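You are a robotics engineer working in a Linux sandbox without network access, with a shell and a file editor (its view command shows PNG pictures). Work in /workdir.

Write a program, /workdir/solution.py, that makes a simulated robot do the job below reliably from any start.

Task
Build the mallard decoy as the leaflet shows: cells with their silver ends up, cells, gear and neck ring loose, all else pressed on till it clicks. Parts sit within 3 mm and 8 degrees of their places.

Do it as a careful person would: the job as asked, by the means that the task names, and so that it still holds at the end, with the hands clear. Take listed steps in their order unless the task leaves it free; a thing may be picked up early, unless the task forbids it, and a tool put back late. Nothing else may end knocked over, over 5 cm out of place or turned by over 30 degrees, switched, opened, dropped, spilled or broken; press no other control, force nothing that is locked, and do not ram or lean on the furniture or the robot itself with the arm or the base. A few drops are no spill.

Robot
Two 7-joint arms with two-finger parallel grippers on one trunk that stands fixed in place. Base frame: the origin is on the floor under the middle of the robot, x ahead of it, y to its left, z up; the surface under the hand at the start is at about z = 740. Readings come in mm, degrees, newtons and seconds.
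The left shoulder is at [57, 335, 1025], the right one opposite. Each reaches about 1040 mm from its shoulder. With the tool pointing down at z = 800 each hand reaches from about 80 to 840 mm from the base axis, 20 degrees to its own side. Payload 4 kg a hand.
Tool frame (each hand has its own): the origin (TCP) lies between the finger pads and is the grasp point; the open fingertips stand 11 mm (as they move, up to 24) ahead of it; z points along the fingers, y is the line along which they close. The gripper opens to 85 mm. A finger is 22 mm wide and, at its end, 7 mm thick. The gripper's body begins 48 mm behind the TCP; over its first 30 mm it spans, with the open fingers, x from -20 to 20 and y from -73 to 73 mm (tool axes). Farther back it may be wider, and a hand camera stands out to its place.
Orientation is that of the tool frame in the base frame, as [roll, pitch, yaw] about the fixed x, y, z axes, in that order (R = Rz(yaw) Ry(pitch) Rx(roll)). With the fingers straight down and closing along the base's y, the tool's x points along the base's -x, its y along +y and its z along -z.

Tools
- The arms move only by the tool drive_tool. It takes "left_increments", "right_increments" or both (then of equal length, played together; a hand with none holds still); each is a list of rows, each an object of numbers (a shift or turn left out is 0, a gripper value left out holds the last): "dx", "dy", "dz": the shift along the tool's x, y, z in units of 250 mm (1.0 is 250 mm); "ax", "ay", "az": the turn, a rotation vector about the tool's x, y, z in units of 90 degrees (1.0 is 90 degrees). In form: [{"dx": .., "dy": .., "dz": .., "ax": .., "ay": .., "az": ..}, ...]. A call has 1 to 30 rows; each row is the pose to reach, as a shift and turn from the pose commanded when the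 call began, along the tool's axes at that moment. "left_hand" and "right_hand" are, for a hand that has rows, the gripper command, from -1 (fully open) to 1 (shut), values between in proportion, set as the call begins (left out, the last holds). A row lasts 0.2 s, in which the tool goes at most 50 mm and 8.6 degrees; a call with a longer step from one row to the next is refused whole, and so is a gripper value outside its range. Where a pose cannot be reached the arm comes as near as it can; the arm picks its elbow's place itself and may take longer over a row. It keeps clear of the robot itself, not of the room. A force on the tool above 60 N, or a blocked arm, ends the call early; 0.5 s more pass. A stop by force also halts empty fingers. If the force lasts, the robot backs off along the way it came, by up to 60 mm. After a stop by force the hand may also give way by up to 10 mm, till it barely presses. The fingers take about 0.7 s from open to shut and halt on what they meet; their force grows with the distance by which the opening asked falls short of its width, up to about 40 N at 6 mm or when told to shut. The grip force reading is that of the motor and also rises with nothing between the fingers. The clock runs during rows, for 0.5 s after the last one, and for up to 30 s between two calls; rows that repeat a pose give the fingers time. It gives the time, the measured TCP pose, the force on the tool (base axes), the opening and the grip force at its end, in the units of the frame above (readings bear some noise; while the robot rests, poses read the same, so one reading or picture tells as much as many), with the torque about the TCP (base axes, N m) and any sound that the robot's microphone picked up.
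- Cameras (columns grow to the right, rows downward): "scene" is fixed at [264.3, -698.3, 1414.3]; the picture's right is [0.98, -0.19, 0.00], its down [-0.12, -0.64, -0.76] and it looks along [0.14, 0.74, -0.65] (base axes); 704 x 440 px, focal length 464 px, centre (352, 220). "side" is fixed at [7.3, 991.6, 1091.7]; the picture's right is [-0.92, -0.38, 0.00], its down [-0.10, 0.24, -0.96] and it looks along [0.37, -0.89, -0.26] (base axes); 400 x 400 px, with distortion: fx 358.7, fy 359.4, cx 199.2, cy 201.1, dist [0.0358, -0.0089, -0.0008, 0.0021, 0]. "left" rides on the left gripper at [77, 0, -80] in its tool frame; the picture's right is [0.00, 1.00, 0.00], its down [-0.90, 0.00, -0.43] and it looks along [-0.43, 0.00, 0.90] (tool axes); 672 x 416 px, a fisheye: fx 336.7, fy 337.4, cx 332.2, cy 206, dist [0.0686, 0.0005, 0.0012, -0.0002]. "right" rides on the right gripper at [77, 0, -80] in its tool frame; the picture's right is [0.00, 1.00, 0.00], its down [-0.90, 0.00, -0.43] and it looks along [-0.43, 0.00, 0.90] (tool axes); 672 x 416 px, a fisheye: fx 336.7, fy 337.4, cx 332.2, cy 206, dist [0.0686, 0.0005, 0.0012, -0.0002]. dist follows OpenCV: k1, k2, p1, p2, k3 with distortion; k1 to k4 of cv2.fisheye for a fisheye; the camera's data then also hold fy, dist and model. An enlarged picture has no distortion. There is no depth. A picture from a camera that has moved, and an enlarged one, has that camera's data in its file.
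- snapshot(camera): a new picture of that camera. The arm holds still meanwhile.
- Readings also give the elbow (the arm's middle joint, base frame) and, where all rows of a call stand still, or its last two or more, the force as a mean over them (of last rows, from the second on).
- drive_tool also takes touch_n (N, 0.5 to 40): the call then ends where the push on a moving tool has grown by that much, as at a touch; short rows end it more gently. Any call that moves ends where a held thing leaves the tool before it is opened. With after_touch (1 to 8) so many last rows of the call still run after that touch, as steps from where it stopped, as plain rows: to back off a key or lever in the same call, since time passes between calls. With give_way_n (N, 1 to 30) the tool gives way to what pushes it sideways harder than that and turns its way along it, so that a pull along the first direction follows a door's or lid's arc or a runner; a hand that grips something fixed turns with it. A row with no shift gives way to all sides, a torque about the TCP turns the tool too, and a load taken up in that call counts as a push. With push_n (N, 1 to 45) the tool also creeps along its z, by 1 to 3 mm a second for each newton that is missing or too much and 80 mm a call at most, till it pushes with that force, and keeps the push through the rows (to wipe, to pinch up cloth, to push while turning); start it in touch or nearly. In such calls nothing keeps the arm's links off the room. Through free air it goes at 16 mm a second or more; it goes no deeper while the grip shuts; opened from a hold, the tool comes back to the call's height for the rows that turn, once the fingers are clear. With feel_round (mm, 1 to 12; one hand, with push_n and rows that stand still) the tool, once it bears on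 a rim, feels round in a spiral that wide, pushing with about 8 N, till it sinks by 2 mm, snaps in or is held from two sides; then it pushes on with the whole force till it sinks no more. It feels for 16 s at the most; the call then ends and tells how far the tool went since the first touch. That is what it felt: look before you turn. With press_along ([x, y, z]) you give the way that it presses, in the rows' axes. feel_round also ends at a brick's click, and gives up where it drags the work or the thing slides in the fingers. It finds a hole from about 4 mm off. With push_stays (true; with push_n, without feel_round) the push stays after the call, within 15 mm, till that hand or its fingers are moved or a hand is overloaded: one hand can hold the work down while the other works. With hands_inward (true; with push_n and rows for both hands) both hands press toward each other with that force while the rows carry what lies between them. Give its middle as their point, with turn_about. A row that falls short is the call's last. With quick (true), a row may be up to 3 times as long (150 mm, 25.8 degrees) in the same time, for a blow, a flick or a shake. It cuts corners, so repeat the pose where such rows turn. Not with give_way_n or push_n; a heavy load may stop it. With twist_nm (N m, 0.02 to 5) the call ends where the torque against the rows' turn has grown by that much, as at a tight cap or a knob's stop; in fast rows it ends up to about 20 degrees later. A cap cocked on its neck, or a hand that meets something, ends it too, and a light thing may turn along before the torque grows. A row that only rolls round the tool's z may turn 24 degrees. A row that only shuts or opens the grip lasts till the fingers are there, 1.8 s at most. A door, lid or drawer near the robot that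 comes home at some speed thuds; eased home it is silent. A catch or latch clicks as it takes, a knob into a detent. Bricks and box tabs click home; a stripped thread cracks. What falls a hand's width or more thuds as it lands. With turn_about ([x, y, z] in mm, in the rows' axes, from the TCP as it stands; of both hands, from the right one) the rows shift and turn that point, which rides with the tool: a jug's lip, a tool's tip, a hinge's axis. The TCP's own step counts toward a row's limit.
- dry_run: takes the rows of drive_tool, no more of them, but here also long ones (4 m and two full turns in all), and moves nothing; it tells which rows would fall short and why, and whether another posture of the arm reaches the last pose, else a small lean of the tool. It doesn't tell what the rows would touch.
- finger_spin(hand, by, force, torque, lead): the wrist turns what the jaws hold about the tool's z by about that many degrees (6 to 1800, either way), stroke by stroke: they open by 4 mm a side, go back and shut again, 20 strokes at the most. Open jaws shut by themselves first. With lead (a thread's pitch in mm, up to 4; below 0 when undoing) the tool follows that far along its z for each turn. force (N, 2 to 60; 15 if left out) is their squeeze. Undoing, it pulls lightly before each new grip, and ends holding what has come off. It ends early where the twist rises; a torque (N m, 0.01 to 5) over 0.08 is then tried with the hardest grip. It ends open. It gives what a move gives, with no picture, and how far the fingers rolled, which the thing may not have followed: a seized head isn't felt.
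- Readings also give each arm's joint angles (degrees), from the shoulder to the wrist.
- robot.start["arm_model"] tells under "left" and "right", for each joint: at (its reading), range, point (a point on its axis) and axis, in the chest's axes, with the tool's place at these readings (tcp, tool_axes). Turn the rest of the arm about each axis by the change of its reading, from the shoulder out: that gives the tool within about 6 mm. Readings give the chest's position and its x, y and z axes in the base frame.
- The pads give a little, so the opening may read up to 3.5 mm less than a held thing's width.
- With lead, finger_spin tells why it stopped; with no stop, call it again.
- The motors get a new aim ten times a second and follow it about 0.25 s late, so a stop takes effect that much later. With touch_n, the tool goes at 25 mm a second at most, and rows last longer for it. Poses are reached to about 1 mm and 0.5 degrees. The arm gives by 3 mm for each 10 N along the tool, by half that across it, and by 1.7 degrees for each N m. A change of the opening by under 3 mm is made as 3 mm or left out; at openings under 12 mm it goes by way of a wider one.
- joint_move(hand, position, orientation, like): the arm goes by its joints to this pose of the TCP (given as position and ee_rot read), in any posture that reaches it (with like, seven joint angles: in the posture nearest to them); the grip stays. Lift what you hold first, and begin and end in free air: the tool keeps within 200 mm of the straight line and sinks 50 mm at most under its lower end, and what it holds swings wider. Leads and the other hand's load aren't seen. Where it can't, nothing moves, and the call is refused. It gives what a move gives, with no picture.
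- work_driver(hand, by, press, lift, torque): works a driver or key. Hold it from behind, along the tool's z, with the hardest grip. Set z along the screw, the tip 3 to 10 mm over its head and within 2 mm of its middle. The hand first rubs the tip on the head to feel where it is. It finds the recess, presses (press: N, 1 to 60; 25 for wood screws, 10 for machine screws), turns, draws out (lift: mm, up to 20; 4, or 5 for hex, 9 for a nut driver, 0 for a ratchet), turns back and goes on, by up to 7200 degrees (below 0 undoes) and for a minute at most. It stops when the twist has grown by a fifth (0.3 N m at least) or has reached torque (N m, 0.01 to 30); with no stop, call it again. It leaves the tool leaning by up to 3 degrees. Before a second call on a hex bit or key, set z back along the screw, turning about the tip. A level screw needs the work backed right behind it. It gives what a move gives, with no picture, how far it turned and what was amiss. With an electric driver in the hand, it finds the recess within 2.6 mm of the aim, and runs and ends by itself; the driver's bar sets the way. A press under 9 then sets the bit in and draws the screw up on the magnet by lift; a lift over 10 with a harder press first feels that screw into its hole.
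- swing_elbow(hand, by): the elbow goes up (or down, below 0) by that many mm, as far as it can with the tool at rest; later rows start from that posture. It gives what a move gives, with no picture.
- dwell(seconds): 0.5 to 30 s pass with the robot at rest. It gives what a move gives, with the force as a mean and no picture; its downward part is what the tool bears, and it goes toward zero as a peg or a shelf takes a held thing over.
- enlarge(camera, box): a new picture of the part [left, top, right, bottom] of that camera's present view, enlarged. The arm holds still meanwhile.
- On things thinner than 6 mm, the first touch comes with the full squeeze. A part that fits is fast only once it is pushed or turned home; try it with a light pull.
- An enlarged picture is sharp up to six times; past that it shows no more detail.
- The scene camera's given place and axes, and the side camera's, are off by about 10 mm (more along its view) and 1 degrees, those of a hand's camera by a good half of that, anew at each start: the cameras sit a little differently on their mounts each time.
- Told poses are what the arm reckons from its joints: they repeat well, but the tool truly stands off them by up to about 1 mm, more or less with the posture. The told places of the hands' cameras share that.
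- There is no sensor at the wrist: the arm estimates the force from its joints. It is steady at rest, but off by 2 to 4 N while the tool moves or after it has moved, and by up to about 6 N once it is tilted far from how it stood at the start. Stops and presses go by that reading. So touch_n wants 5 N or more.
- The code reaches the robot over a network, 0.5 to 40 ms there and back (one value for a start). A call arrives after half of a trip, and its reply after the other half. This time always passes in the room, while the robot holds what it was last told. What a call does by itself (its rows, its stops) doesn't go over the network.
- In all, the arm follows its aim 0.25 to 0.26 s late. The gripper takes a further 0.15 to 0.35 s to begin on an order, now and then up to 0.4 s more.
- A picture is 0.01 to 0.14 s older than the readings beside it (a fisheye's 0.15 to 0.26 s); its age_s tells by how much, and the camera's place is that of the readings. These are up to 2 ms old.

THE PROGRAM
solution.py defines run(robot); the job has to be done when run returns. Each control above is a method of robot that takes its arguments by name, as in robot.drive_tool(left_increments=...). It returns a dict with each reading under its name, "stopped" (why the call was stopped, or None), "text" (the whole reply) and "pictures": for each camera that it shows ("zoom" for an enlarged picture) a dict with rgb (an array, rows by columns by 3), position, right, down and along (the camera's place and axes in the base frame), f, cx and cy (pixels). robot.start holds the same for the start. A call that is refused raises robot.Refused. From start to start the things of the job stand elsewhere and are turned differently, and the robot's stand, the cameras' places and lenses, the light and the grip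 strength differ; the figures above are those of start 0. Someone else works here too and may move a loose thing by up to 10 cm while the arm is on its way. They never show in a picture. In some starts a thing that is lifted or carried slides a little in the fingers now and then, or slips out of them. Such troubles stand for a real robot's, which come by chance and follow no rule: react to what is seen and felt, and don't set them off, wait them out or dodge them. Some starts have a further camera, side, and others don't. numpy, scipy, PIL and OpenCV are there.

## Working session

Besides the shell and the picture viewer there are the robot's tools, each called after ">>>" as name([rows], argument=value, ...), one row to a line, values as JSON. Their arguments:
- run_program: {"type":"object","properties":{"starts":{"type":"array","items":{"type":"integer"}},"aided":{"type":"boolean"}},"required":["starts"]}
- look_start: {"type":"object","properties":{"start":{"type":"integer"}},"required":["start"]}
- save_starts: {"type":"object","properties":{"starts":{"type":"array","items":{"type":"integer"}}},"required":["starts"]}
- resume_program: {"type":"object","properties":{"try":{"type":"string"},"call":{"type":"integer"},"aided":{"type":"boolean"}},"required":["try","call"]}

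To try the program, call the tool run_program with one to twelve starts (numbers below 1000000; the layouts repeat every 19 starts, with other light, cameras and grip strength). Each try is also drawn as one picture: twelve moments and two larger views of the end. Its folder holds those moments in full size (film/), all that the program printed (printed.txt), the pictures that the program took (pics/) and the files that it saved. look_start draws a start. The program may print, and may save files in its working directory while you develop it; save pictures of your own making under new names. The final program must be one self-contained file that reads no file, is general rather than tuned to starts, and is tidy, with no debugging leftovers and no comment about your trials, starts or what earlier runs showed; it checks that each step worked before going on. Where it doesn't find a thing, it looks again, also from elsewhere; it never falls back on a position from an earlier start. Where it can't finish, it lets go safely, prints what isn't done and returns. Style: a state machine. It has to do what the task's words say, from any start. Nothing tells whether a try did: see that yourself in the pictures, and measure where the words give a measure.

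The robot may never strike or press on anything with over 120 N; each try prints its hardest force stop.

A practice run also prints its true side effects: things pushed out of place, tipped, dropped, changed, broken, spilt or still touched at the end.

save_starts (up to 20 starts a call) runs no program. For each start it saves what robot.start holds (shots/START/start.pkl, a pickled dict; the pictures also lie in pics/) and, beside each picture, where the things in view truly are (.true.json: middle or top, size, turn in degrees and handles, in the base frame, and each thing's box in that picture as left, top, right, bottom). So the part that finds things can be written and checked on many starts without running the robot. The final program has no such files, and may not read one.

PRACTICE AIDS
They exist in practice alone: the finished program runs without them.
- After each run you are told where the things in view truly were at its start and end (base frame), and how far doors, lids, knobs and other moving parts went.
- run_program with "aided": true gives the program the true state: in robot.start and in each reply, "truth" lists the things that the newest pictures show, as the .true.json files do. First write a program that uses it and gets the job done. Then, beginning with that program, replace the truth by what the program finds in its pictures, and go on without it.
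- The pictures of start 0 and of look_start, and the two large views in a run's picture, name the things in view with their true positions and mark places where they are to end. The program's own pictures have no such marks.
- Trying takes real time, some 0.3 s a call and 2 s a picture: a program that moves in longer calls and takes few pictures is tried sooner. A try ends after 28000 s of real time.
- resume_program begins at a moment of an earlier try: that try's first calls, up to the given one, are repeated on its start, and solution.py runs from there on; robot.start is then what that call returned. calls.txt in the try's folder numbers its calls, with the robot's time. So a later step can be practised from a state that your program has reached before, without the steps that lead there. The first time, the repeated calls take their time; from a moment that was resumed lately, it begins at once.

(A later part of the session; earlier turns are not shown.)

>>> run_program(starts=[38,39,41,42,43,44,46,49,51,52,55,56])

```text
start 38: the program ran to its end; ended at 932 s after 624 calls; force stops 0; side effects: none; picture: runs/022_start38/film.png
truly, at the start (base frame, mm): decoy hull middle [456.0, 99.0, 802.0], turned -98.0 degrees; orange cell middle [290.0, 281.0, 765.0], turned 25.0 degrees; orange cell middle [426.0, 353.0, 765.0], turned -170.0 degrees; orange cell middle [238.0, 241.0, 765.0], turned 133.0 degrees; orange cell middle [289.0, 226.0, 765.0], turned 78.0 degrees; red drive gear middle [588.0, 341.0, 744.0], turned -112.0 degrees; white neck ring middle [377.0, -227.0, 744.0], turned -9.0 degrees; yellow cell lid middle [382.0, 555.0, 746.0], turned 18.0 degrees; wing motor middle [452.0, 305.0, 753.0], turned 31.0 degrees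; blue receiver middle [378.0, 314.0, 748.0], turned -114.0 degrees; decoy back middle [548.0, 487.0, 776.0], turned 121.0 degrees; green drake head middle [373.0, -125.0, 757.0], turned -33.0 degrees; decoy tail middle [287.0, -325.0, 755.0], turned -164.0 degrees; left decoy wing middle [280.0, 42.0, 750.0], turned 17.0 degrees; right decoy wing middle [501.0, -246.0, 750.0], turned -87.0 degrees; leaflet middle [755.0, 58.0, 873.0], turned -81.0 degrees
truly, at the end (base frame, mm): decoy hull middle [456.0, 99.0, 802.0], turned -98.0 degrees; orange cell middle [447.0, 148.0, 826.0], turned 72.0 degrees; orange cell middle [443.0, 122.0, 826.0], turned -17.0 degrees; orange cell middle [475.0, 118.0, 826.0], turned 134.0 degrees; orange cell middle [477.0, 143.0, 826.0], turned -84.0 degrees; red drive gear middle [454.0, 85.0, 844.0], turned -82.0 degrees; white neck ring middle [441.0, -9.0, 845.0], turned -34.0 degrees; yellow cell lid middle [460.0, 133.0, 849.0], turned 82.0 degrees; wing motor middle [454.0, 84.0, 826.0], turned -69.0 degrees; blue receiver middle [449.0, 52.0, 821.0], turned 81.0 degrees; decoy back middle [457.0, 108.0, 862.0], turned 82.0 degrees; green drake head middle [439.0, -28.0, 882.0], turned -98.0 degrees; decoy tail middle [475.0, 241.0, 840.0], turned -98.0 degrees; left decoy wing middle [595.0, 89.0, 832.0], turned -98.0 degrees; right decoy wing middle [318.0, 126.0, 832.0], turned -98.0 degrees; drilled block middle [285.0, 390.0, 751.0], turned -90.0 degrees
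done 14 attempts [1, 1, 1, 1, 1, 2, 1, 1, 5, 1, 1, 3, 1, 1] clock 932 real 1169 cpu 97

start 39: the program ran to its end; ended at 772 s after 511 calls; force stops 0; side effects: none; picture: runs/022_start39/film.png
truly, at the start (base frame, mm): decoy hull middle [349.0, -63.0, 802.0], turned -43.0 degrees; orange cell middle [455.0, 210.0, 765.0], turned -69.0 degrees; orange cell middle [503.0, 198.0, 765.0], turned 118.0 degrees; orange cell middle [421.0, 196.0, 765.0], turned -28.0 degrees; orange cell middle [353.0, 300.0, 765.0], turned 120.0 degrees; red drive gear middle [605.0, -33.0, 744.0], turned 123.0 degrees; white neck ring middle [429.0, -493.0, 744.0], turned 46.0 degrees; yellow cell lid middle [274.0, 446.0, 746.0], turned 76.0 degrees; wing motor middle [384.0, 375.0, 753.0], turned -123.0 degrees; blue receiver middle [356.0, 159.0, 748.0], turned -161.0 degrees; decoy back middle [500.0, 342.0, 776.0], turned 76.0 degrees; green drake head middle [601.0, -157.0, 757.0], turned 82.0 degrees; decoy tail middle [338.0, -550.0, 755.0], turned 11.0 degrees; left decoy wing middle [415.0, -329.0, 750.0], turned 173.0 degrees; right decoy wing middle [580.0, -390.0, 750.0], turned 22.0 degrees; drilled block middle [285.0, 240.0, 751.0], turned -90.0 degrees
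truly, at the end (base frame, mm): decoy hull middle [350.0, -63.0, 802.0], turned -43.0 degrees; orange cell middle [345.0, -37.0, 826.0], turned -165.0 degrees; orange cell middle [303.0, -43.0, 826.0], turned 175.0 degrees; orange cell middle [325.0, -20.0, 826.0], turned 71.0 degrees; orange cell middle [323.0, -61.0, 826.0], turned -70.0 degrees; red drive gear middle [361.0, -74.0, 844.0], turned 93.0 degrees; white neck ring middle [429.0, -492.0, 744.0], turned 47.0 degrees; yellow cell lid middle [324.0, -40.0, 849.0], turned 137.0 degrees; wing motor middle [360.0, -73.0, 826.0], turned 59.0 degrees; blue receiver middle [385.0, -96.0, 821.0], turned 137.0 degrees; decoy back middle [343.0, -57.0, 862.0], turned 138.0 degrees; green drake head middle [601.0, -157.0, 757.0], turned 82.0 degrees; decoy tail middle [338.0, -550.0, 755.0], turned 11.0 degrees; left decoy wing middle [415.0, -329.0, 750.0], turned 173.0 degrees; right decoy wing middle [580.0, -390.0, 750.0], turned 22.0 degrees; drilled block middle [285.0, 240.0, 751.0], turned -90.0 degrees
Not done: neck ring, tail, head, left wing, right wing
done 9 attempts [1, 3, 1, 1, 1, 2, 2, 1, 3, 9, 0, 0, 0, 0] clock 772 real 959 cpu 90

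start 41: the program ran to its end; ended at 871 s after 571 calls; force stops 0; side effects: none; picture: runs/022_start41/film.png
truly, at the start (base frame, mm): decoy hull middle [480.0, -31.0, 802.0], turned -90.0 degrees; orange cell middle [323.0, 69.0, 765.0], turned 105.0 degrees; orange cell middle [603.0, 104.0, 765.0], turned -73.0 degrees; orange cell middle [297.0, -28.0, 765.0], turned 176.0 degrees; orange cell middle [455.0, 259.0, 765.0], turned 82.0 degrees; red drive gear middle [341.0, -8.0, 744.0], turned -174.0 degrees; white neck ring middle [300.0, -141.0, 744.0], turned 17.0 degrees; yellow cell lid middle [430.0, 157.0, 746.0], turned 25.0 degrees; wing motor middle [549.0, 406.0, 753.0], turned 49.0 degrees; blue receiver middle [534.0, 138.0, 748.0], turned 111.0 degrees; decoy back middle [571.0, 275.0, 776.0], turned -95.0 degrees; green drake head middle [481.0, -424.0, 757.0], turned -161.0 degrees; decoy tail middle [344.0, -514.0, 755.0], turned -72.0 degrees; left decoy wing middle [440.0, -260.0, 750.0], turned -126.0 degrees; right decoy wing middle [604.0, -298.0, 750.0], turned 15.0 degrees; drilled block middle [335.0, 240.0, 751.0], turned -90.0 degrees
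truly, at the end (base frame, mm): decoy hull middle [480.0, -31.0, 802.0], turned -90.0 degrees; orange cell middle [496.0, 16.0, 826.0], turned 16.0 degrees; orange cell middle [464.0, 16.0, 826.0], turned 22.0 degrees; orange cell middle [496.0, -10.0, 826.0], turned -116.0 degrees; orange cell middle [464.0, -10.0, 826.0], turned -3.0 degrees; red drive gear middle [480.0, -46.0, 844.0], turned 106.0 degrees; white neck ring middle [480.0, -140.0, 845.0], turned 103.0 degrees; yellow cell lid middle [480.0, 3.0, 849.0], turned -90.0 degrees; wing motor middle [480.0, -46.0, 826.0], turned -16.0 degrees; blue receiver middle [480.0, -79.0, 821.0], turned 90.0 degrees; decoy back middle [480.0, -22.0, 862.0], turned -90.0 degrees; green drake head middle [480.0, -159.0, 882.0], turned -90.0 degrees; decoy tail middle [480.0, 112.0, 840.0], turned -90.0 degrees; left decoy wing middle [620.0, -23.0, 832.0], turned -90.0 degrees; right decoy wing middle [340.0, -23.0, 832.0], turned -90.0 degrees; drilled block middle [335.0, 240.0, 751.0], turned -90.0 degrees
done 14 attempts [1, 1, 1, 1, 1, 2, 2, 1, 1, 1, 4, 2, 1, 3] clock 871 real 1168 cpu 126

start 42: the program ran to its end; ended at 868 s after 574 calls; force stops 0; side effects: none; picture: runs/022_start42/film.png
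truly, at the start (base frame, mm): decoy hull middle [563.0, 171.0, 802.0], turned -3.0 degrees; orange cell middle [318.0, 380.0, 765.0], turned 45.0 degrees; orange cell middle [645.0, 289.0, 765.0], turned 3.0 degrees; orange cell middle [481.0, 518.0, 765.0], turned 60.0 degrees; orange cell middle [464.0, 449.0, 765.0], turned -111.0 degrees; red drive gear middle [447.0, 367.0, 744.0], turned -98.0 degrees; white neck ring middle [348.0, -17.0, 744.0], turned 94.0 degrees; yellow cell lid middle [365.0, 537.0, 746.0], turned -42.0 degrees; wing motor middle [440.0, 581.0, 753.0], turned 111.0 degrees; blue receiver middle [624.0, 516.0, 748.0], turned -119.0 degrees; decoy back middle [627.0, 396.0, 776.0], turned 173.0 degrees; green drake head middle [418.0, -326.0, 757.0], turned 126.0 degrees; decoy tail middle [413.0, -179.0, 755.0], turned 1.0 degrees; left decoy wing middle [472.0, -52.0, 750.0], turned -164.0 degrees; right decoy wing middle [651.0, -238.0, 750.0], turned -14.0 degrees; drilled block middle [385.0, 390.0, 751.0], turned -90.0 degrees
truly, at the end (base frame, mm): decoy hull middle [563.0, 171.0, 802.0], turned -3.0 degrees; orange cell middle [542.0, 156.0, 826.0], turned -87.0 degrees; orange cell middle [515.0, 157.0, 826.0], turned 172.0 degrees; orange cell middle [543.0, 188.0, 826.0], turned 96.0 degrees; orange cell middle [516.0, 189.0, 826.0], turned -164.0 degrees; red drive gear middle [578.0, 170.0, 844.0], turned 138.0 degrees; white neck ring middle [672.0, 166.0, 845.0], turned 163.0 degrees; yellow cell lid middle [529.0, 172.0, 849.0], turned -3.0 degrees; wing motor middle [578.0, 170.0, 826.0], turned 27.0 degrees; blue receiver middle [611.0, 169.0, 821.0], turned 177.0 degrees; decoy back middle [554.0, 171.0,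 862.0], turned 177.0 degrees; green drake head middle [692.0, 165.0, 882.0], turned -2.0 degrees; decoy tail middle [420.0, 177.0, 840.0], turned -3.0 degrees; left decoy wing middle [561.0, 311.0, 832.0], turned -3.0 degrees; right decoy wing middle [549.0, 32.0, 832.0], turned -2.0 degrees; drilled block middle [385.0, 390.0, 751.0], turned -90.0 degrees
done 14 attempts [1, 1, 1, 1, 1, 2, 2, 1, 1, 1, 3, 3, 1, 1] clock 868 real 1093 cpu 114

start 43: the program ran to its end; ended at 933 s after 570 calls; force stops 0; side effects: none; picture: runs/022_start43/film.png
truly, at the start (base frame, mm): decoy hull middle [590.0, 77.0, 802.0], turned 136.0 degrees; orange cell middle [438.0, 293.0, 765.0], turned -115.0 degrees; orange cell middle [480.0, 321.0, 765.0], turned -94.0 degrees; orange cell middle [338.0, 433.0, 765.0], turned 81.0 degrees; orange cell middle [422.0, 408.0, 765.0], turned 139.0 degrees; red drive gear middle [394.0, 127.0, 744.0], turned -107.0 degrees; white neck ring middle [465.0, -243.0, 744.0], turned 165.0 degrees; yellow cell lid middle [586.0, 509.0, 746.0], turned 4.0 degrees; wing motor middle [327.0, 346.0, 753.0], turned 81.0 degrees; blue receiver middle [748.0, 311.0, 748.0], turned -108.0 degrees; decoy back middle [605.0, 340.0, 776.0], turned -90.0 degrees; green drake head middle [619.0, -149.0, 757.0], turned 25.0 degrees; decoy tail middle [505.0, -414.0, 755.0], turned -14.0 degrees; left decoy wing middle [667.0, -302.0, 750.0], turned -89.0 degrees; right decoy wing middle [443.0, -158.0, 750.0], turned -82.0 degrees; drilled block middle [385.0, 290.0, 751.0], turned -90.0 degrees
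truly, at the end (base frame, mm): decoy hull middle [591.0, 77.0, 802.0], turned 136.0 degrees; orange cell middle [635.0, 56.0, 826.0], turned 20.0 degrees; orange cell middle [594.0, 51.0, 826.0], turned 87.0 degrees; orange cell middle [617.0, 73.0, 826.0], turned 116.0 degrees; orange cell middle [613.0, 33.0, 826.0], turned 42.0 degrees; red drive gear middle [580.0, 87.0, 844.0], turned -121.0 degrees; white neck ring middle [513.0, 152.0, 845.0], turned -60.0 degrees; yellow cell lid middle [615.0, 53.0, 849.0], turned 136.0 degrees; wing motor middle [580.0, 87.0, 826.0], turned 148.0 degrees; blue receiver middle [556.0, 110.0, 821.0], turned 136.0 degrees; decoy back middle [597.0, 70.0, 862.0], turned -44.0 degrees; green drake head middle [499.0, 166.0, 882.0], turned 136.0 degrees; decoy tail middle [693.0, -23.0, 840.0], turned 136.0 degrees; left decoy wing middle [499.0, -29.0, 832.0], turned 136.0 degrees; right decoy wing middle [694.0, 171.0, 832.0], turned 136.0 degrees; drilled block middle [385.0, 290.0, 751.0], turned -90.0 degrees
done 14 attempts [1, 1, 1, 1, 1, 5, 2, 1, 1, 1, 1, 2, 1, 2] clock 933 real 1182 cpu 171

start 44: the program ran to its end; ended at 968 s after 610 calls; force stops 0; side effects: none; picture: runs/022_start44/film.png
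truly, at the start (base frame, mm): decoy hull middle [722.0, -16.0, 802.0], turned -86.0 degrees; orange cell middle [665.0, 166.0, 765.0], turned 120.0 degrees; orange cell middle [558.0, 212.0, 765.0], turned 167.0 degrees; orange cell middle [606.0, 251.0, 765.0], turned 149.0 degrees; orange cell middle [465.0, 57.0, 765.0], turned 87.0 degrees; red drive gear middle [427.0, 252.0, 744.0], turned -3.0 degrees; white neck ring middle [537.0, -79.0, 744.0], turned -16.0 degrees; yellow cell lid middle [574.0, 339.0, 746.0], turned 49.0 degrees; wing motor middle [517.0, 86.0, 753.0], turned -3.0 degrees; blue receiver middle [418.0, 353.0, 748.0], turned 77.0 degrees; decoy back middle [740.0, 295.0, 776.0], turned -49.0 degrees; green drake head middle [683.0, -514.0, 757.0], turned -105.0 degrees; decoy tail middle [521.0, -323.0, 755.0], turned 89.0 degrees; left decoy wing middle [613.0, -284.0, 750.0], turned 172.0 degrees; right decoy wing middle [898.0, -331.0, 750.0], turned 94.0 degrees; drilled block middle [485.0, 240.0, 751.0], turned -90.0 degrees
truly, at the end (base frame, mm): decoy hull middle [488.0, -14.0, 802.0], turned -86.0 degrees; orange cell middle [503.0, 8.0, 826.0], turned 175.0 degrees; orange cell middle [470.0, 5.0, 826.0], turned -41.0 degrees; orange cell middle [500.0, 34.0, 826.0], turned -36.0 degrees; orange cell middle [468.0, 31.0, 826.0], turned 99.0 degrees; red drive gear middle [489.0, -29.0, 844.0], turned -142.0 degrees; white neck ring middle [495.0, -123.0, 845.0], turned -26.0 degrees; yellow cell lid middle [485.0, 20.0, 849.0], turned -86.0 degrees; wing motor middle [489.0, -29.0, 826.0], turned -111.0 degrees; blue receiver middle [491.0, -62.0, 821.0], turned -86.0 degrees; decoy back middle [487.0, -5.0, 862.0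], turned -86.0 degrees; green drake head middle [497.0, -142.0, 882.0], turned -86.0 degrees; decoy tail middle [477.0, 129.0, 840.0], turned -86.0 degrees; left decoy wing middle [627.0, 4.0, 832.0], turned -86.0 degrees; right decoy wing middle [348.0, -16.0, 832.0], turned -85.0 degrees; drilled block middle [485.0, 240.0, 751.0], turned -90.0 degrees
done 14 attempts [1, 1, 1, 1, 1, 3, 1, 2, 1, 1, 2, 2, 1, 3] clock 968 real 1153 cpu 110

start 46: the program ran to its end; ended at 832 s after 554 calls; force stops 0; side effects: none; picture: runs/022_start46/film.png
truly, at the start (base frame, mm): decoy hull middle [484.0, -56.0, 802.0], turned 179.0 degrees; orange cell middle [382.0, 290.0, 765.0], turned -106.0 degrees; orange cell middle [233.0, 291.0, 765.0], turned -79.0 degrees; orange cell middle [213.0, 110.0, 765.0], turned -57.0 degrees; orange cell middle [482.0, 256.0, 765.0], turned -35.0 degrees; red drive gear middle [299.0, 50.0, 744.0], turned 124.0 degrees; white neck ring middle [263.0, -70.0, 744.0], turned -54.0 degrees; yellow cell lid middle [264.0, 402.0, 746.0], turned -58.0 degrees; wing motor middle [546.0, 239.0, 753.0], turned 65.0 degrees; blue receiver middle [564.0, 327.0, 748.0], turned -35.0 degrees; decoy back middle [478.0, 112.0, 776.0], turned 179.0 degrees; green drake head middle [271.0, -302.0, 757.0], turned -71.0 degrees; decoy tail middle [479.0, -383.0, 755.0], turned 75.0 degrees; left decoy wing middle [413.0, -245.0, 750.0], turned 127.0 degrees; right decoy wing middle [661.0, -377.0, 750.0], turned -12.0 degrees; leaflet middle [767.0, -35.0, 873.0], turned -95.0 degrees
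truly, at the end (base frame, mm): decoy hull middle [484.0, -57.0, 802.0], turned 179.0 degrees; orange cell middle [531.0, -41.0, 826.0], turned 93.0 degrees; orange cell middle [505.0, -73.0, 826.0], turned -163.0 degrees; orange cell middle [531.0, -74.0, 826.0], turned -161.0 degrees; orange cell middle [505.0, -41.0, 826.0], turned -74.0 degrees; red drive gear middle [469.0, -56.0, 844.0], turned -35.0 degrees; white neck ring middle [376.0, -54.0, 845.0], turned 43.0 degrees; yellow cell lid middle [518.0, -57.0, 849.0], turned -1.0 degrees; wing motor middle [469.0, -56.0, 826.0], turned 61.0 degrees; blue receiver middle [436.0, -56.0, 821.0], turned -1.0 degrees; decoy back middle [493.0, -57.0, 862.0], turned -1.0 degrees; green drake head middle [356.0, -52.0, 882.0], turned 173.0 degrees; decoy tail middle [627.0, -59.0, 840.0], turned 179.0 degrees; left decoy wing middle [490.0, -196.0, 832.0], turned 179.0 degrees; right decoy wing middle [495.0, 83.0, 832.0], turned 179.0 degrees
done 14 attempts [1, 1, 1, 1, 1, 2, 3, 1, 1, 1, 1, 3, 1, 1] clock 832 real 1072 cpu 85

start 49: the program ran to its end; ended at 764 s after 542 calls; force stops 0; side effects: none; picture: runs/022_start49/film.png
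truly, at the start (base frame, mm): decoy hull middle [564.0, 41.0, 802.0], turned -89.0 degrees; orange cell middle [386.0, 80.0, 765.0], turned 83.0 degrees; orange cell middle [427.0, 562.0, 765.0], turned 25.0 degrees; orange cell middle [438.0, 333.0, 765.0], turned 4.0 degrees; orange cell middle [367.0, 503.0, 765.0], turned 175.0 degrees; red drive gear middle [563.0, 274.0, 744.0], turned 148.0 degrees; white neck ring middle [630.0, -185.0, 744.0], turned -147.0 degrees; yellow cell lid middle [570.0, 597.0, 746.0], turned 93.0 degrees; wing motor middle [419.0, 252.0, 753.0], turned 45.0 degrees; blue receiver middle [423.0, 187.0, 748.0], turned -112.0 degrees; decoy back middle [634.0, 415.0, 776.0], turned 19.0 degrees; green drake head middle [384.0, -215.0, 757.0], turned 171.0 degrees; decoy tail middle [378.0, -374.0, 755.0], turned -130.0 degrees; left decoy wing middle [369.0, -53.0, 750.0], turned 51.0 degrees; right decoy wing middle [716.0, 85.0, 750.0], turned -9.0 degrees; drilled block middle [385.0, 390.0, 751.0], turned -90.0 degrees
truly, at the end (base frame, mm): decoy hull middle [564.0, 41.0, 802.0], turned -89.0 degrees; orange cell middle [579.0, 88.0, 826.0], turned 45.0 degrees; orange cell middle [548.0, 88.0, 826.0], turned 28.0 degrees; orange cell middle [547.0, 61.0, 826.0], turned -1.0 degrees; orange cell middle [580.0, 62.0, 826.0], turned 117.0 degrees; red drive gear middle [564.0, 26.0, 843.0], turned -137.0 degrees; white neck ring middle [566.0, -68.0, 845.0], turned 179.0 degrees; yellow cell lid middle [563.0, 75.0, 849.0], turned -89.0 degrees; wing motor middle [564.0, 26.0, 826.0], turned 166.0 degrees; blue receiver middle [565.0, -7.0, 821.0], turned 91.0 degrees; decoy back middle [564.0, 50.0, 862.0], turned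 -89.0 degrees; green drake head middle [566.0, -87.0, 882.0], turned -89.0 degrees; decoy tail middle [562.0, 184.0, 840.0], turned -90.0 degrees; left decoy wing middle [704.0, 51.0, 832.0], turned -89.0 degrees; right decoy wing middle [424.0, 47.0, 832.0], turned -89.0 degrees; drilled block middle [385.0, 390.0, 751.0], turned -90.0 degrees
done 14 attempts [1, 1, 1, 1, 1, 2, 2, 1, 1, 1, 1, 2, 1, 1] clock 764 real 1040 cpu 97

start 51: the program ran to its end; ended at 817 s after 539 calls; force stops 0; side effects: none; picture: runs/022_start51/film.png
truly, at the start (base frame, mm): decoy hull middle [632.0, 72.0, 802.0], turned 91.0 degrees; orange cell middle [507.0, 202.0, 765.0], turned -54.0 degrees; orange cell middle [504.0, -9.0, 765.0], turned -148.0 degrees; orange cell middle [668.0, 512.0, 765.0], turned -66.0 degrees; orange cell middle [539.0, 335.0, 765.0], turned -39.0 degrees; red drive gear middle [551.0, 267.0, 744.0], turned -129.0 degrees; white neck ring middle [528.0, -466.0, 744.0], turned -124.0 degrees; yellow cell lid middle [569.0, 455.0, 746.0], turned -62.0 degrees; wing motor middle [449.0, 108.0, 753.0], turned -167.0 degrees; blue receiver middle [378.0, 477.0, 748.0], turned 167.0 degrees; decoy back middle [802.0, 331.0, 776.0], turned 158.0 degrees; green drake head middle [498.0, -179.0, 757.0], turned -13.0 degrees; decoy tail middle [438.0, -376.0, 755.0], turned 109.0 degrees; left decoy wing middle [674.0, -236.0, 750.0], turned 86.0 degrees; right decoy wing middle [663.0, -394.0, 750.0], turned 101.0 degrees; drilled block middle [435.0, 290.0, 751.0], turned -90.0 degrees
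truly, at the end (base frame, mm): decoy hull middle [479.0, -1.0, 802.0], turned 92.0 degrees; orange cell middle [496.0, -22.0, 826.0], turned 143.0 degrees; orange cell middle [464.0, -23.0, 826.0], turned -34.0 degrees; orange cell middle [497.0, -47.0, 826.0], turned 158.0 degrees; orange cell middle [464.0, -49.0, 826.0], turned 72.0 degrees; red drive gear middle [478.0, 14.0, 844.0], turned -30.0 degrees; white neck ring middle [474.0, 108.0, 845.0], turned 178.0 degrees; yellow cell lid middle [480.0, -35.0, 849.0], turned 92.0 degrees; wing motor middle [478.0, 14.0, 826.0], turned -135.0 degrees; blue receiver middle [477.0, 47.0, 821.0], turned 92.0 degrees; decoy back middle [479.0, -10.0, 862.0], turned 92.0 degrees; green drake head middle [474.0, 127.0, 882.0], turned 92.0 degrees; decoy tail middle [484.0, -144.0, 840.0], turned 92.0 degrees; left decoy wing middle [339.0, -15.0, 832.0], turned 92.0 degrees; right decoy wing middle [619.0, -4.0, 832.0], turned 92.0 degrees; drilled block middle [435.0, 290.0, 751.0], turned -90.0 degrees
done 14 attempts [1, 1, 1, 1, 2, 2, 2, 1, 1, 1, 1, 2, 2, 1] clock 817 real 1040 cpu 85

start 52: the program ran to its end; ended at 793 s after 525 calls; force stops 0; side effects: none; picture: runs/022_start52/film.png
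truly, at the start (base frame, mm): decoy hull middle [447.0, 117.0, 802.0], turned 174.0 degrees; orange cell middle [549.0, 284.0, 765.0], turned 55.0 degrees; orange cell middle [213.0, 520.0, 765.0], turned 73.0 degrees; orange cell middle [252.0, 191.0, 765.0], turned -76.0 degrees; orange cell middle [563.0, 324.0, 765.0], turned 144.0 degrees; red drive gear middle [222.0, 542.0, 744.0], turned 11.0 degrees; white neck ring middle [323.0, -172.0, 744.0], turned 48.0 degrees; yellow cell lid middle [410.0, 579.0, 746.0], turned -164.0 degrees; wing motor middle [430.0, 310.0, 753.0], turned 142.0 degrees; blue receiver middle [351.0, 323.0, 748.0], turned 157.0 degrees; decoy back middle [576.0, 479.0, 776.0], turned -130.0 degrees; green drake head middle [264.0, -61.0, 757.0], turned -173.0 degrees; decoy tail middle [384.0, -346.0, 755.0], turned -98.0 degrees; left decoy wing middle [419.0, -135.0, 750.0], turned 16.0 degrees; right decoy wing middle [560.0, -250.0, 750.0], turned -165.0 degrees; drilled block middle [285.0, 390.0, 751.0], turned -90.0 degrees
truly, at the end (base frame, mm): decoy hull middle [447.0, 117.0, 802.0], turned 174.0 degrees; orange cell middle [467.0, 99.0, 826.0], turned 76.0 degrees; orange cell middle [492.0, 95.0, 826.0], turned 6.0 degrees; orange cell middle [496.0, 127.0, 826.0], turned 121.0 degrees; orange cell middle [470.0, 131.0, 826.0], turned -125.0 degrees; red drive gear middle [433.0, 118.0, 844.0], turned 131.0 degrees; white neck ring middle [339.0, 128.0, 845.0], turned -173.0 degrees; yellow cell lid middle [481.0, 113.0, 849.0], turned -7.0 degrees; wing motor middle [432.0, 118.0, 826.0], turned 162.0 degrees; blue receiver middle [400.0, 122.0, 821.0], turned -7.0 degrees; decoy back middle [456.0, 116.0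, 862.0], turned -7.0 degrees; green drake head middle [320.0, 131.0, 882.0], turned 173.0 degrees; decoy tail middle [590.0, 101.0, 840.0], turned 173.0 degrees; left decoy wing middle [440.0, -23.0, 832.0], turned 173.0 degrees; right decoy wing middle [471.0, 255.0, 832.0], turned 174.0 degrees; drilled block middle [285.0, 390.0, 751.0], turned -90.0 degrees
done 14 attempts [1, 1, 1, 1, 1, 2, 1, 1, 1, 1, 1, 2, 1, 1] clock 793 real 1023 cpu 87

start 55: the program ran to its end; ended at 799 s after 541 calls; force stops 0; side effects: none; picture: runs/022_start55/film.png
truly, at the start (base frame, mm): decoy hull middle [535.0, -38.0, 802.0], turned -117.0 degrees; orange cell middle [573.0, 444.0, 765.0], turned -76.0 degrees; orange cell middle [464.0, 170.0, 765.0], turned -154.0 degrees; orange cell middle [292.0, 25.0, 765.0], turned 80.0 degrees; orange cell middle [339.0, -20.0, 765.0], turned -178.0 degrees; red drive gear middle [274.0, 425.0, 744.0], turned -101.0 degrees; white neck ring middle [275.0, -195.0, 744.0], turned -102.0 degrees; yellow cell lid middle [380.0, 385.0, 746.0], turned 61.0 degrees; wing motor middle [350.0, 104.0, 753.0], turned -164.0 degrees; blue receiver middle [393.0, 162.0, 748.0], turned -148.0 degrees; decoy back middle [512.0, 308.0, 776.0], turned 73.0 degrees; green drake head middle [316.0, -423.0, 757.0], turned -73.0 degrees; decoy tail middle [437.0, -432.0, 755.0], turned 155.0 degrees; left decoy wing middle [515.0, -300.0, 750.0], turned -159.0 degrees; right decoy wing middle [696.0, -348.0, 750.0], turned 12.0 degrees; drilled block middle [335.0, 240.0, 751.0], turned -90.0 degrees
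truly, at the end (base frame, mm): decoy hull middle [535.0, -38.0, 802.0], turned -117.0 degrees; orange cell middle [531.0, -11.0, 826.0], turned 92.0 degrees; orange cell middle [543.0, 12.0, 826.0], turned 163.0 degrees; orange cell middle [560.0, -26.0, 826.0], turned 144.0 degrees; orange cell middle [571.0, -2.0, 826.0], turned 147.0 degrees; red drive gear middle [529.0, -51.0, 844.0], turned 121.0 degrees; white neck ring middle [486.0, -134.0, 845.0], turned -70.0 degrees; yellow cell lid middle [551.0, -7.0, 849.0], turned 63.0 degrees; wing motor middle [529.0, -51.0, 826.0], turned -107.0 degrees; blue receiver middle [514.0, -80.0, 821.0], turned -117.0 degrees; decoy back middle [540.0, -29.0, 862.0], turned -117.0 degrees; green drake head middle [477.0, -151.0, 882.0], turned -117.0 degrees; decoy tail middle [601.0, 90.0, 840.0], turned -117.0 degrees; left decoy wing middle [664.0, -94.0, 832.0], turned -117.0 degrees; right decoy wing middle [415.0, 34.0, 832.0], turned -117.0 degrees; drilled block middle [335.0, 240.0, 751.0], turned -90.0 degrees
done 14 attempts [1, 1, 1, 1, 1, 2, 2, 1, 1, 1, 1, 3, 2, 1] clock 799 real 1033 cpu 101

start 56: the program ran to its end; ended at 798 s after 550 calls; force stops 0; side effects: none; picture: runs/022_start56/film.png
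truly, at the start (base frame, mm): decoy hull middle [553.0, 110.0, 802.0], turned 77.0 degrees; orange cell middle [411.0, 497.0, 765.0], turned -163.0 degrees; orange cell middle [646.0, 304.0, 765.0], turned 48.0 degrees; orange cell middle [406.0, 221.0, 765.0], turned 145.0 degrees; orange cell middle [350.0, 508.0, 765.0], turned 46.0 degrees; red drive gear middle [390.0, 166.0, 744.0], turned 2.0 degrees; white neck ring middle [366.0, 94.0, 744.0], turned -168.0 degrees; yellow cell lid middle [556.0, 597.0, 746.0], turned -173.0 degrees; wing motor middle [728.0, 299.0, 753.0], turned -170.0 degrees; blue receiver middle [399.0, 570.0, 748.0], turned -7.0 degrees; decoy back middle [521.0, 368.0, 776.0], turned 170.0 degrees; green drake head middle [400.0, -265.0, 757.0], turned -3.0 degrees; decoy tail middle [365.0, -111.0, 755.0], turned -50.0 degrees; left decoy wing middle [561.0, -140.0, 750.0], turned 171.0 degrees; right decoy wing middle [698.0, -242.0, 750.0], turned -2.0 degrees; drilled block middle [385.0, 390.0, 751.0], turned -90.0 degrees
truly, at the end (base frame, mm): decoy hull middle [553.0, 110.0, 802.0], turned 77.0 degrees; orange cell middle [533.0, 93.0, 826.0], turned -153.0 degrees; orange cell middle [527.0, 67.0, 826.0], turned 54.0 degrees; orange cell middle [558.0, 60.0, 826.0], turned 146.0 degrees; orange cell middle [563.0, 86.0, 826.0], turned -74.0 degrees; red drive gear middle [556.0, 124.0, 844.0], turned 57.0 degrees; white neck ring middle [577.0, 216.0, 845.0], turned 48.0 degrees; yellow cell lid middle [545.0, 76.0, 849.0], turned 77.0 degrees; wing motor middle [556.0, 124.0, 826.0], turned -175.0 degrees; blue receiver middle [563.0, 156.0, 821.0], turned 77.0 degrees; decoy back middle [551.0, 101.0, 862.0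], turned -103.0 degrees; green drake head middle [581.0, 234.0, 883.0], turned 77.0 degrees; decoy tail middle [521.0, -30.0, 840.0], turned 77.0 degrees; left decoy wing middle [414.0, 132.0, 832.0], turned 77.0 degrees; right decoy wing middle [687.0, 70.0, 832.0], turned 77.0 degrees; drilled block middle [385.0, 390.0, 751.0], turned -90.0 degrees
done 14 attempts [1, 1, 1, 1, 1, 2, 3, 1, 1, 1, 1, 2, 1, 2] clock 798 real 1045 cpu 90
```

```bash
cd /workdir; dev/sm.sh 022_start39 022_start38 022_start46 022_start43 022_start41 | cut -c1-700
```

```text
== 022_start39

@0: SURVEY@0 CALIBRATE@14 CALIBRATE@26 CALIBRATE@39 INVENTORY@39 |
cell@39: A(l14/0) G C I h1.3 p1.3 R K | A(l14/0) G C !75in row 7 (left hand): the held thing left the tool; the commanded pos RECOVER@77 | <level z7 up0.0> A(l14/3) G C D h0.5 | A(r14/60) G C I^4 h4.0 R K | A(l14/0) G C I h1.5 p1.5 R K | A(r14/0) G C I^14 h13.7 R K |
cell lid@184: A(l49/15) G C I h0.6 snap@19N p-0.3 R K |
receiver@211: A(l26/60) G C RECOVER@222 | !223in row 1 (left hand): the held thing left the tool; the commanded pos <level z8 up0.0> A(l26/60) G C I^5 h4.8 R K P snap@24N K |
motor@268: A(r26/45) G C D h-0.3 | A(l26/0) G C I h1.0 snap@24N p-0.4 R K |
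gear@315: A(l33/0) G C I h0.4 p0.4 R K |
back@340: A(l12/0) G C I h15.3 slid(2,1) h7.1 I h7.5 I h7.4 I h7.1 I h7.1 I h14.5 slid(8,3) | C D h-0.5 | A(l12/0) G C I h14.9 slid(4,3) h2.4 snap@24N p0.2 R K |
neck ring@429: A(r37/0) G C slid(2,0) I h32.0 slid(10,1) | C D h25.4 slid(3,0) h11.7 | C D h11.7 | C D h11.5 | C D h11.7 | C D h11.8 | C D h11.7 | C D h11.5 | C D h11.7 GIVE_UP@504 h25.2 !touch507 h11.7 FINISH@509
== 022_start38

@0: SURVEY@0 CALIBRATE@15 CALIBRATE@27 CALIBRATE@40 INVENTORY@40 |
cell@41: A(r14/0) G C I h0.5 p0.5 R K | A(r14/0) G C I h1.2 p1.2 R K | A(l14/15) G C I h1.2 p1.2 R K | A(r14/0) G C I^13 h13.1 R K |
cell lid@144: A(l49/0) G C I h0.1 snap@26N p-1.2 R K |
motor@172: A(l26/45) G C D h-0.8 | A(r26/0) G C I h0.9 snap@19N p-0.1 R K |
receiver@221: A(l26/60) G C I^4 h6.4 R K P snap@28N K |
gear@259: A(l33/0) G C I h0.8 p1.1 R K |
back@284: A(l12/0) G C I h14.7 slid(3,2) h6.0 I h6.2 I h6.1 I h6.0 I h6.0 I h14.2 | C D h4.5 | A(l12/0) G C I h15.0 slid(2,0) h6.1 I h5.9 I h5.6 I h5.5 I h5.6 I h14.4 | C D h3.9 | A(l12/0) G C I h0.8 snap@19N p-0.1 R K |
neck ring@432: A(l37/0) G C I h-0.5 p-0.5 R K |
head@457: A(l36/26) G C D^8 h9.9 | A(r43/0) G <level z31 up1.0> moved(head,54) | A(l43/0) G C I h10.5 p4.1 R K P snap@28N K |
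tail@532: A(l34/0) G C slid(1,4) I h0.7 snap@27N p-0.4 R K |
left wing@562: A(r24/0) G C I h1.5 snap@28N p0.1 R K |
right wing@592: A(r24/0) G C I h1.1 snap@28N p-0.2 R K | FINISH@622
== 022_start46

@0: SURVEY@0 CALIBRATE@15 CALIBRATE@27 CALIBRATE@40 INVENTORY@40 |
cell@40: A(l14/0) moved(receiver,31) G C I h0.9 p0.9 R K | A(r14/0) G C I h0.8 p0.8 R K | A(l14/0) G C slid(2,1) I^2 h2.5 R K | A(r14/0) G C I^13 h13.1 R K |
cell lid@142: A(r55/15) G C I h0.3 snap@28N p-1.0 R K |
motor@172: A(l26/45) G C D h0.1 | A(r26/0) G C I h0.1 snap@28N p-2.0 R K |
receiver@222: A(l26/60) G C I^5 h32.3 slid(3,10) | C D h24.9 slid(3,2) h1.1 | A(r26/0) G C I h0.9 snap@22N p-0.2 R K |
gear@277: A(r33/0) G C I h0.5 p0.5 R K |
back@303: A(l12/0) G C I h1.7 snap@25N p-0.1 R K |
neck ring@333: A(l37/0) G C I h-0.1 p-0.1 R K |
head@359: A(r36/28) G C D h-0.7 | A(r36/26) G C D^8 h9.5 | A(l43/0) <level z31 up1.0> moved(head,12) G C I h9.1 p2.7 R K P snap@27N K |
tail@443: A(r34/0) G C I h9.3 I h8.6 snap@26N p-0.2 R K |
left wing@483: A(l24/0) G C I h1.9 snap@31N p0.4 R K |
right wing@515: A(r24/15) G C slid(1,4) I h10.3 I h1.5 snap@27N p0.4 R K | FINISH@552
== 022_start43

@0: SURVEY@0 CALIBRATE@15 CALIBRATE@27 CALIBRATE@40 INVENTORY@40 |
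cell@40: A(l14/0) G C I h1.3 p1.3 R K | A(l14/0) G C I h0.8 p0.8 R K | A(l14/0) G C I h1.3 p1.3 R K | A(l14/15) G C I^7 h6.7 R K |
cell lid@141: A(l49/0) G C I h0.2 snap@24N p-0.9 R K |
receiver@171: A(l26/0) G C D h-0.8 | A(r26/60) G C I^4 h4.1 R K P snap@23N K |
motor@227: A(l26/60) G <none> | <level z13 up-0.0> TOW@243 | <level z13 up-0.0> A(r26/30) G C D h25.2 slid(12,12) !279in row 1 (right hand): the held thing left the tool; the commanded po h20.5 | C RECOVER@281 | <level z14 up0.0> A(r26/60) G C slid(3,0) I^4 h4.4 R K P snap@33N K |
gear@329: A(l33/0) G C I h0.9 p0.9 R K |
back@354: A(l12/0) G C I h0.1 snap@16N p-1.2 R K |
neck ring@383: A(r37/0) G C I h0.4 p0.4 R K |
head@408: A(r36/26) G C D^8 h10.6 | A(l43/0) <level z31 up1.0> moved(head,10) G C I h10.1 snap@20N p0.1 R K |
tail@459: A(r34/15) G C I h1.0 snap@28N p-0.4 R K |
right wing@492: A(l24/0) G C D h0.2 | A(l24/0) G C I h1.1 snap@18N p0.1 R K |
left wing@540: A(r24/15) G C I h1.6 snap@22N p0.5 R K | FINISH@568
== 022_start41

@0: SURVEY@0 CALIBRATE@14 CALIBRATE@23 CALIBRATE@33 INVENTORY@33 moved(hull,10) |
cell@33: A(l14/0) G C I h1.6 p1.3 R K | A(l14/0) G C I h0.9 p1.3 R K | A(l14/0) G C I^14 h13.5 R K | A(l14/0) G C I^13 h13.1 R K |
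cell lid@134: A(l49/0) G C I h0.3 snap@14N p-0.7 R K |
receiver@162: A(l26/15) G C D h-1.1 | A(l26/60) G C I^5 h4.9 R K P snap@29N K |
motor@220: A(l26/30) G C D h25.3 slid(2,2) h-2.1 | A(r26/0) G C I h0.7 snap@23N p-0.7 R K |
gear@268: A(l33/0) G C I h0.5 p0.5 R K |
back@295: A(l12/0) G C I h1.3 snap@25N p-0.1 R K |
neck ring@324: A(l37/0) G C I h21.6 p-0.1 R K |
head@356: A(r36/26) G C D^8 h10.0 | A(l43/0) G C I h9.8 p4.3 R K P snap@29N K |
tail@422: A(r34/0) G C thud@2N !434in row 8 (right hand): the held thing left the tool; the commanded po RECOVER@436 | <askew z11 up-1.0> A(l34/38) G C D h24.8 slid(4,3) h0.5 | A(l34/45) | A(l34/60) G C I h0.5 snap@25N p-0.6 R K |
left wing@496: A(l24/0) G C I h1.8 snap@22N p0.7 R K |
right wing@526: A(r24/0) G C I h20.1 no-hull | C I h20.1 no-hull | C I h1.8 snap@29N p0.6 R K | FINISH@569
```

```bash
cd /workdir && awk '/^APPROACH neck/{f=1} f{print} /^SET_DOWN/{if(f)n++} n==2{exit}' runs/022_start39/log.txt | cut -c1-200; cat dev/crop.py
```

```text
APPROACH neck ring call 429 clock 647 real 833 cpu 82 right w37 lean 0
   430 d r n16  [ 440.  -512.9  894.2] F [-1.   0.4  0.4] w 46.4  
   432 look r99 [ 428.15 -491.55  764.54]
     follow neck ring True [ 1.86 -0.55  1.2  -0.    0.   -0.31] 0.63/1.00/290
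     follow tail False [0. 0. 0. 0. 0. 0.] 0.91/0.49/137
GRASP neck ring call 432 clock 652 real 837 cpu 83 
   433 d r n2  [ 430.8 -492.7  841.2] F [-0.3 -0.2  0.1] w 46.4  
   434 d r n13 T [ 430.  -491.8  779.6] F [0.3 0.3 0.8] w 46.4  
   436 look r44 [ 430.01 -492.1   765.73]
     follow neck ring True [-0.76  0.57 -0.16 -0.02 -0.01  1.19] 0.74/1.00/275
   437 d r n3 T [ 429.5 -491.8  765.4] F [-0.4  0.8  1.6] w 46.4  
   438 d r n1  [ 429.5 -491.7  765.4] F [-0.3  0.6  1.8] w 35.6  
   439 d r n4  [ 429.7 -491.6  791.3] F [ 0.1  0.7 -0.5] w 35.6  
CARRY neck ring call 439 clock 662 real 845 cpu 83 
   440 d r n24  [ 500.1 -254.6  919.7] F [-0.7  0.2  0.3] w 35.6  
   441 d r n10  [ 446.5 -119.2  994.9] F [-0.2 -0.2  0.3] w 35.6  
   443 look r150 [ 429.38 -137.35  864.86]
     follow hull True [ 1.33  0.35 -0.09  0.    0.    0.25] 0.86/0.71/1096
     follow head True [ 2.43  0.63  0.03 -0.    0.01  0.53] 0.77/1.00/352
     follow_load neck ring True [-2.05 -0.27 -0.78  0.04 -0.12  0.  ] 0.75/0.80/217 0.78/0.80/216 0.78/0.80/217 0.75/0.80/216
INSERT neck ring call 443 clock 671 real 857 cpu 83 lift 0.0
   444 d r n24  [ 418.2 -169.7  916.2] F [-0.6 -0.5 -0.4] w 35.6  
   445 d r n15  [ 429.8 -136.3  913.9] F [-0.3  0.2 -0.1] w 35.6  
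   446 d r n4 T [ 429.7 -136.   896.3] F [0.3 0.6 1.1] w 35.6  
     felt: height 32.0 off [0.3  0.04]
   448 look r59 [ 431.03 -136.66  864.76]
     follow_load neck ring True [ 0.87 -0.04 -9.52  0.    0.65  0.01] 0.33/0.80/217 0.34/0.80/216 0.82/0.80/216 0.79/0.80/216
     follow_hull hull True [-0.58  0.09 -0.08 -0.    0.01  0.03] 0.84/0.10/181
CHOOSE neck ring call 448 clock 683 real 870 cpu 84 
CARRY neck ring call 448 clock 683 real 870 cpu 84 
SET_DOWN neck ring call 448 clock 683 real 870 cpu 84 lift 0.0
   449 d r n10  [ 428.7 -490.3  842.5] F [-0.6  0.6  0.8] w 35.2  
   450 d r n13 T [ 429.1 -490.1  780.5] F [ 0.1  0.8 -0.7] w 35.2  
     felt: height 25.4 off [0.13 0.39]
   452 look r49 [ 429.36 -491.17  771.02]
     follow_load neck ring True [-0.36 -0.02 -2.91 -0.02 -0.36 -0.02] 0.30/0.77/206 0.76/0.76/206 0.76/0.77/206 0.75/0.77/206
   453 d r n4  [ 428.7 -490.6  764.2] F [-0.5  0.9  0.1] w 35.2  
   454 d r n5 T [ 428.9 -490.6  763.9] F [0.1 0.9 1.3] w 35.2 stopped in row 3 (right hand): the force on the tool changed by as much as was asked; the  
     felt: height 11.7 off [ 0.03 -0.35]
   455 d r n2  [ 429.1 -490.4  791.6] F [-0.5  0.1 -0.6] w 35.2  
CHOOSE neck ring call 455 clock 694 real 882 cpu 84 
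CARRY neck ring call 455 clock 694 real 882 cpu 85 
SET_DOWN neck ring call 455 clock 694 real 883 cpu 85 lift 0.0
# crop.py RUN KIND call... : enlarged crops round the job's part (negative call = with outline)
import sys; sys.path.insert(0,'/workdir/dev')
from lk import *
run,name=sys.argv[1:3]; ims=[]
for c in sys.argv[3:]:
    d=look(run,abs(int(c))); v,sc=d['view'],d['scene']
    part=d['part'] if d['part'] is not None and d['part'].kind.name==name else [p for p in sc.things if p.kind.name==name][0]
    p=part.place if part.in_hand is None else v.tool@part.in_hand
    sc.screen(v,part); c0=v.project(apply(p,part.kind.body.centre)); r=v.scale(apply(p,part.kind.body.centre))*(part.kind.body.radius+12)
    z=400/(2*r); M=np.array([[z,0,200-z*c0[0]],[0,z,200-z*c0[1]]]); im=cv2.warpAffine(v.rgb[...,::-1],M,(400,400),flags=cv2.INTER_CUBIC)
    if int(c)<0:
        for u,w in v.project(trace(v,sc.body(part.kind),p,300)[0])@M[:,:2].T+M[:,2]: cv2.circle(im,(int(round(u)),int(round(w))),0,(255,0,255),-1)
    cv2.putText(im,'%s %s'%(c,d['state']),(4,20),0,.6,(255,0,0),2); ims.append(im)
sheet(ims,cols=min(4,len(ims)),size=400)
```

```bash
cd /workdir && awk '/^APPROACH back/{f=1} f{print} /^SET_DOWN/{if(f)n++} n==1{exit}' runs/022_start39/log.txt | cut -c1-200
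```

```text
APPROACH back call 340 clock 533 real 704 cpu 77 left w12 lean 0
   341 d l n12  [504.9 365.5 948.8] F [ 0.4 -2.3  0. ] w 25.6  
   343 look r150 [499.25 341.51 819.06]
     follow back True [ 0.37  1.23  0.81 -0.   -0.01 -0.02] 0.73/1.00/572
GRASP back call 343 clock 538 real 707 cpu 77 
   344 d l n3  [499.2 342.8 862.7] F [-0.5  0.7  1.3] w 25.6  
   345 d l n4 T [499.5 342.3 845.5] F [0.1 1.3 1.5] w 25.6  
   347 look r90 [499.6  342.75 819.87]
     follow back True [-0.22 -0.75 -1.38  0.02  0.03 -0.16] 0.70/0.88/490
   348 d l n6 T [499.2 342.1 818.8] F [ 0.5 -0.3  2.5] w 25.6  
   349 d l n1  [499.4 342.3 819.9] F [-0.3 -0.9  3.8] w 12.0  
   350 d l n4  [499.3 341.7 844.1] F [ 1.6 -0.5 -2.3] w 12.0  
CARRY back call 350 clock 546 real 714 cpu 77 
   351 d l n9  [412.   55.5 962.5] F [ 1.1  0.4 -0.3] w 12.0  
   353 look r150 [342.54 -57.53 831.96]
     follow hull True [-0.21  0.18  0.13  0.02  0.03 -0.1 ] 0.84/0.71/1866
     follow_load back True [ 0.14 -0.82  0.14  0.8   2.33  0.57] 0.47/0.46/253 0.61/0.46/252 0.67/0.45/246 0.66/0.46/254
INSERT back call 353 clock 550 real 720 cpu 77 lift 0.0
   354 d l n4  [344.7 -59.3 971. ] F [ 0.9 -1.2 -0.8] w 12.0  
   355 d l n11 T [345.4 -59.1 920.8] F [-1.6 -0.1  1.3] w 12.0  
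     felt: height 15.3 off [ 0.72 -0.05]
   357 look r136 [342.39 -57.36 832.1 ]
     follow_load back True [-2.08  0.61  2.28 -0.41  1.05  0.17] 0.45/0.71/393 0.61/0.71/391 0.60/0.71/379 0.59/0.72/402
     follow_hull hull True [-0.13  0.12  0.09 -0.   -0.01  0.08] 0.84/0.30/662
   358 d l n2  [347.7 -61.6 918.3] F [-0.8  0.9 -0.2] w 12.0  
   359 d l n6 T [348.1 -61.5 914.8] F [-0.5 -1.8  1. ] w 12.0 stopped in row 5 (left hand): the force on the tool changed by as much as was asked; the c 
     felt: height 7.1 off [ 0.79 -0.14]
   360 d l n2  [347.7 -61.9 921.8] F [ 1.3 -0.2 -2.8] w 12.0  
INSERT back call 360 clock 560 real 732 cpu 78 lift 0.0
   361 d l n2  [348.  -62.2 972.7] F [-0.4  0.2 -1.2] w 12.0  
   362 d l n11 T [346.8 -61.8 922.3] F [ 0.  -0.3  0.6] w 12.0  
     felt: height 14.6 off [-0.51 -0.44]
   364 look r136 [342.24 -57.24 832.18]
     follow_load back True [ 0.03  0.02  0.11 -0.02  0.04  0.01] 0.61/0.71/391 0.62/0.72/392 0.63/0.72/391 0.60/0.71/374
     follow_hull hull True [-0.03 -0.16 -0.1   0.   -0.   -0.  ] 0.83/0.30/663
   365 d l n2  [347.3 -60.9 917.9] F [0.1 0.3 0.4] w 12.0  
   366 d l n6 T [347.9 -61.7 915.2] F [-0.1 -1.1  2.2] w 12.0 stopped in row 5 (left hand): the force on the tool changed by as much as was asked; the c 
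     felt: height 7.5 off [ 0.61 -0.15]
   367 d l n2  [347.9 -61.7 922. ] F [-0.5 -2.  -1.2] w 12.0  
INSERT back call 367 clock 568 real 743 cpu 78 lift 0.0
   368 d l n2  [347.4 -61.7 971. ] F [ 0.8 -0.2 -2.7] w 12.0  
     MISS [ 0.11 -0.15 -1.68]
   369 d l n10 T [347.5 -61.6 921.7] F [-1.1 -0.4 -1.4] w 12.0  
     felt: height 14.0 off [ 0.21 -0.05]
   371 look r136 [342.21 -57.41 832.08]
     follow_load back True [ 0.04 -0.01  0.05 -0.01  0.04  0.01] 0.63/0.71/391 0.63/0.72/392 0.62/0.71/377 0.62/0.72/393
     follow_hull hull True [ 0.25  0.13  0.03 -0.   -0.01  0.  ] 0.85/0.30/660
   372 d l n2  [348.3 -62.3 917.6] F [-0.2 -1.2 -0.2] w 12.0  
   373 d l n6 T [347.7 -61.9 915.2] F [ 0.1 -0.2  0.5] w 12.0 stopped in row 5 (left hand): the force on the tool changed by as much as was asked; the c 
     felt: height 7.4 off [ 0.18 -0.47]
   374 d l n2  [347.2 -61.6 922.8] F [ 1.3 -0.9 -1.5] w 12.0  
INSERT back call 374 clock 577 real 753 cpu 79 lift 0.0
   375 d l n2  [347.9 -61.7 973.1] F [-0.5  1.5 -1.4] w 12.0  
   376 d l n11 T [347.  -61.5 923.1] F [-2.1 -1.7 -2.1] w 12.0  
     felt: height 15.3 off [-0.52 -0.07]
   378 look r136 [342.45 -57.27 832.12]
     follow_load back True [ 0.03  0.    0.03 -0.01  0.04  0.01] 0.61/0.71/391 0.62/0.72/392 0.61/0.71/379 0.60/0.73/403
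     follow_hull hull True [-0.23 -0.37  0.11 -0.01 -0.01  0.  ] 0.84/0.29/653
   379 d l n2  [347.7 -60.8 918.5] F [-0.9  0.4  0.2] w 12.0  
   380 d l n6 T [348.  -61.2 915. ] F [ 0.7 -0.1  0.5] w 12.0 stopped in row 5 (left hand): the force on the tool changed by as much as was asked; the c 
     felt: height 7.1 off [0.71 0.6 ]
   381 d l n2  [346.3 -61.9 923. ] F [ 0.1 -0.7 -2.4] w 12.0  
INSERT back call 381 clock 586 real 765 cpu 79 lift 0.0
   382 d l n2  [347.  -62.8 971.6] F [ 0.2 -1.8 -1.4] w 12.0  
     MISS [-0.29 -1.   -1.32]
   383 d l n10 T [346.9 -61.6 922.2] F [-0.3 -2.1  1.2] w 12.0  
     felt: height 14.3 off [-0.39  0.2 ]
   385 look r136 [342.21 -57.63 832.23]
     follow_load back True [ 0.07  0.    0.03 -0.01  0.04  0.01] 0.62/0.71/391 0.63/0.72/393 0.63/0.72/391 0.59/0.71/373
     follow_hull hull True [ 0.11  0.11  0.02 -0.   -0.    0.  ] 0.83/0.30/661
   386 d l n2  [346.4 -61.6 918.4] F [0.3 0.1 0. ] w 12.0  
   387 d l n6 T [346.3 -61.4 915.1] F [-0.4 -1.6 -0.5] w 12.0 stopped in row 6 (left hand): the force on the tool changed by as much as was asked; the c 
     felt: height 7.1 off [-1.07  0.28]
   388 d l n2  [347.9 -61.9 922. ] F [-1.3 -1.3 -1.3] w 12.0  
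INSERT back call 388 clock 596 real 777 cpu 79 lift 0.0
   389 d l n2  [347.4 -61.8 972.6] F [-0.4 -1.1 -1.2] w 12.0  
   390 d l n10 T [347.  -61.9 922.5] F [0.  0.5 1.7] w 12.0  
     felt: height 14.5 off [-0.37 -0.22]
   392 look r136 [342.31 -57.51 832.24]
     follow_load back True [ 3.53  0.48  7.77 -0.34 -2.52 -0.27] 0.37/0.72/394 0.61/0.73/399 0.60/0.72/387 0.67/0.74/411
     follow_hull hull True [-0.12 -0.01 -0.11  0.    0.   -0.02] 0.82/0.32/720
CHOOSE back call 392 clock 600 real 784 cpu 80 
CARRY back call 392 clock 600 real 784 cpu 80 
SET_DOWN back call 392 clock 600 real 784 cpu 80 lift 0.0
```

```bash
cd /workdir && python dev/crop.py 022_start39 "neck ring" 443 448 452 $(ls runs/022_start39/looks | tail -1 | cut -c2-4) && cp view/a.png view/b.png && python dev/crop.py 022_start39 back 353 357 364 392 -353 -357 -364 -392
```

```text
(no output)
```

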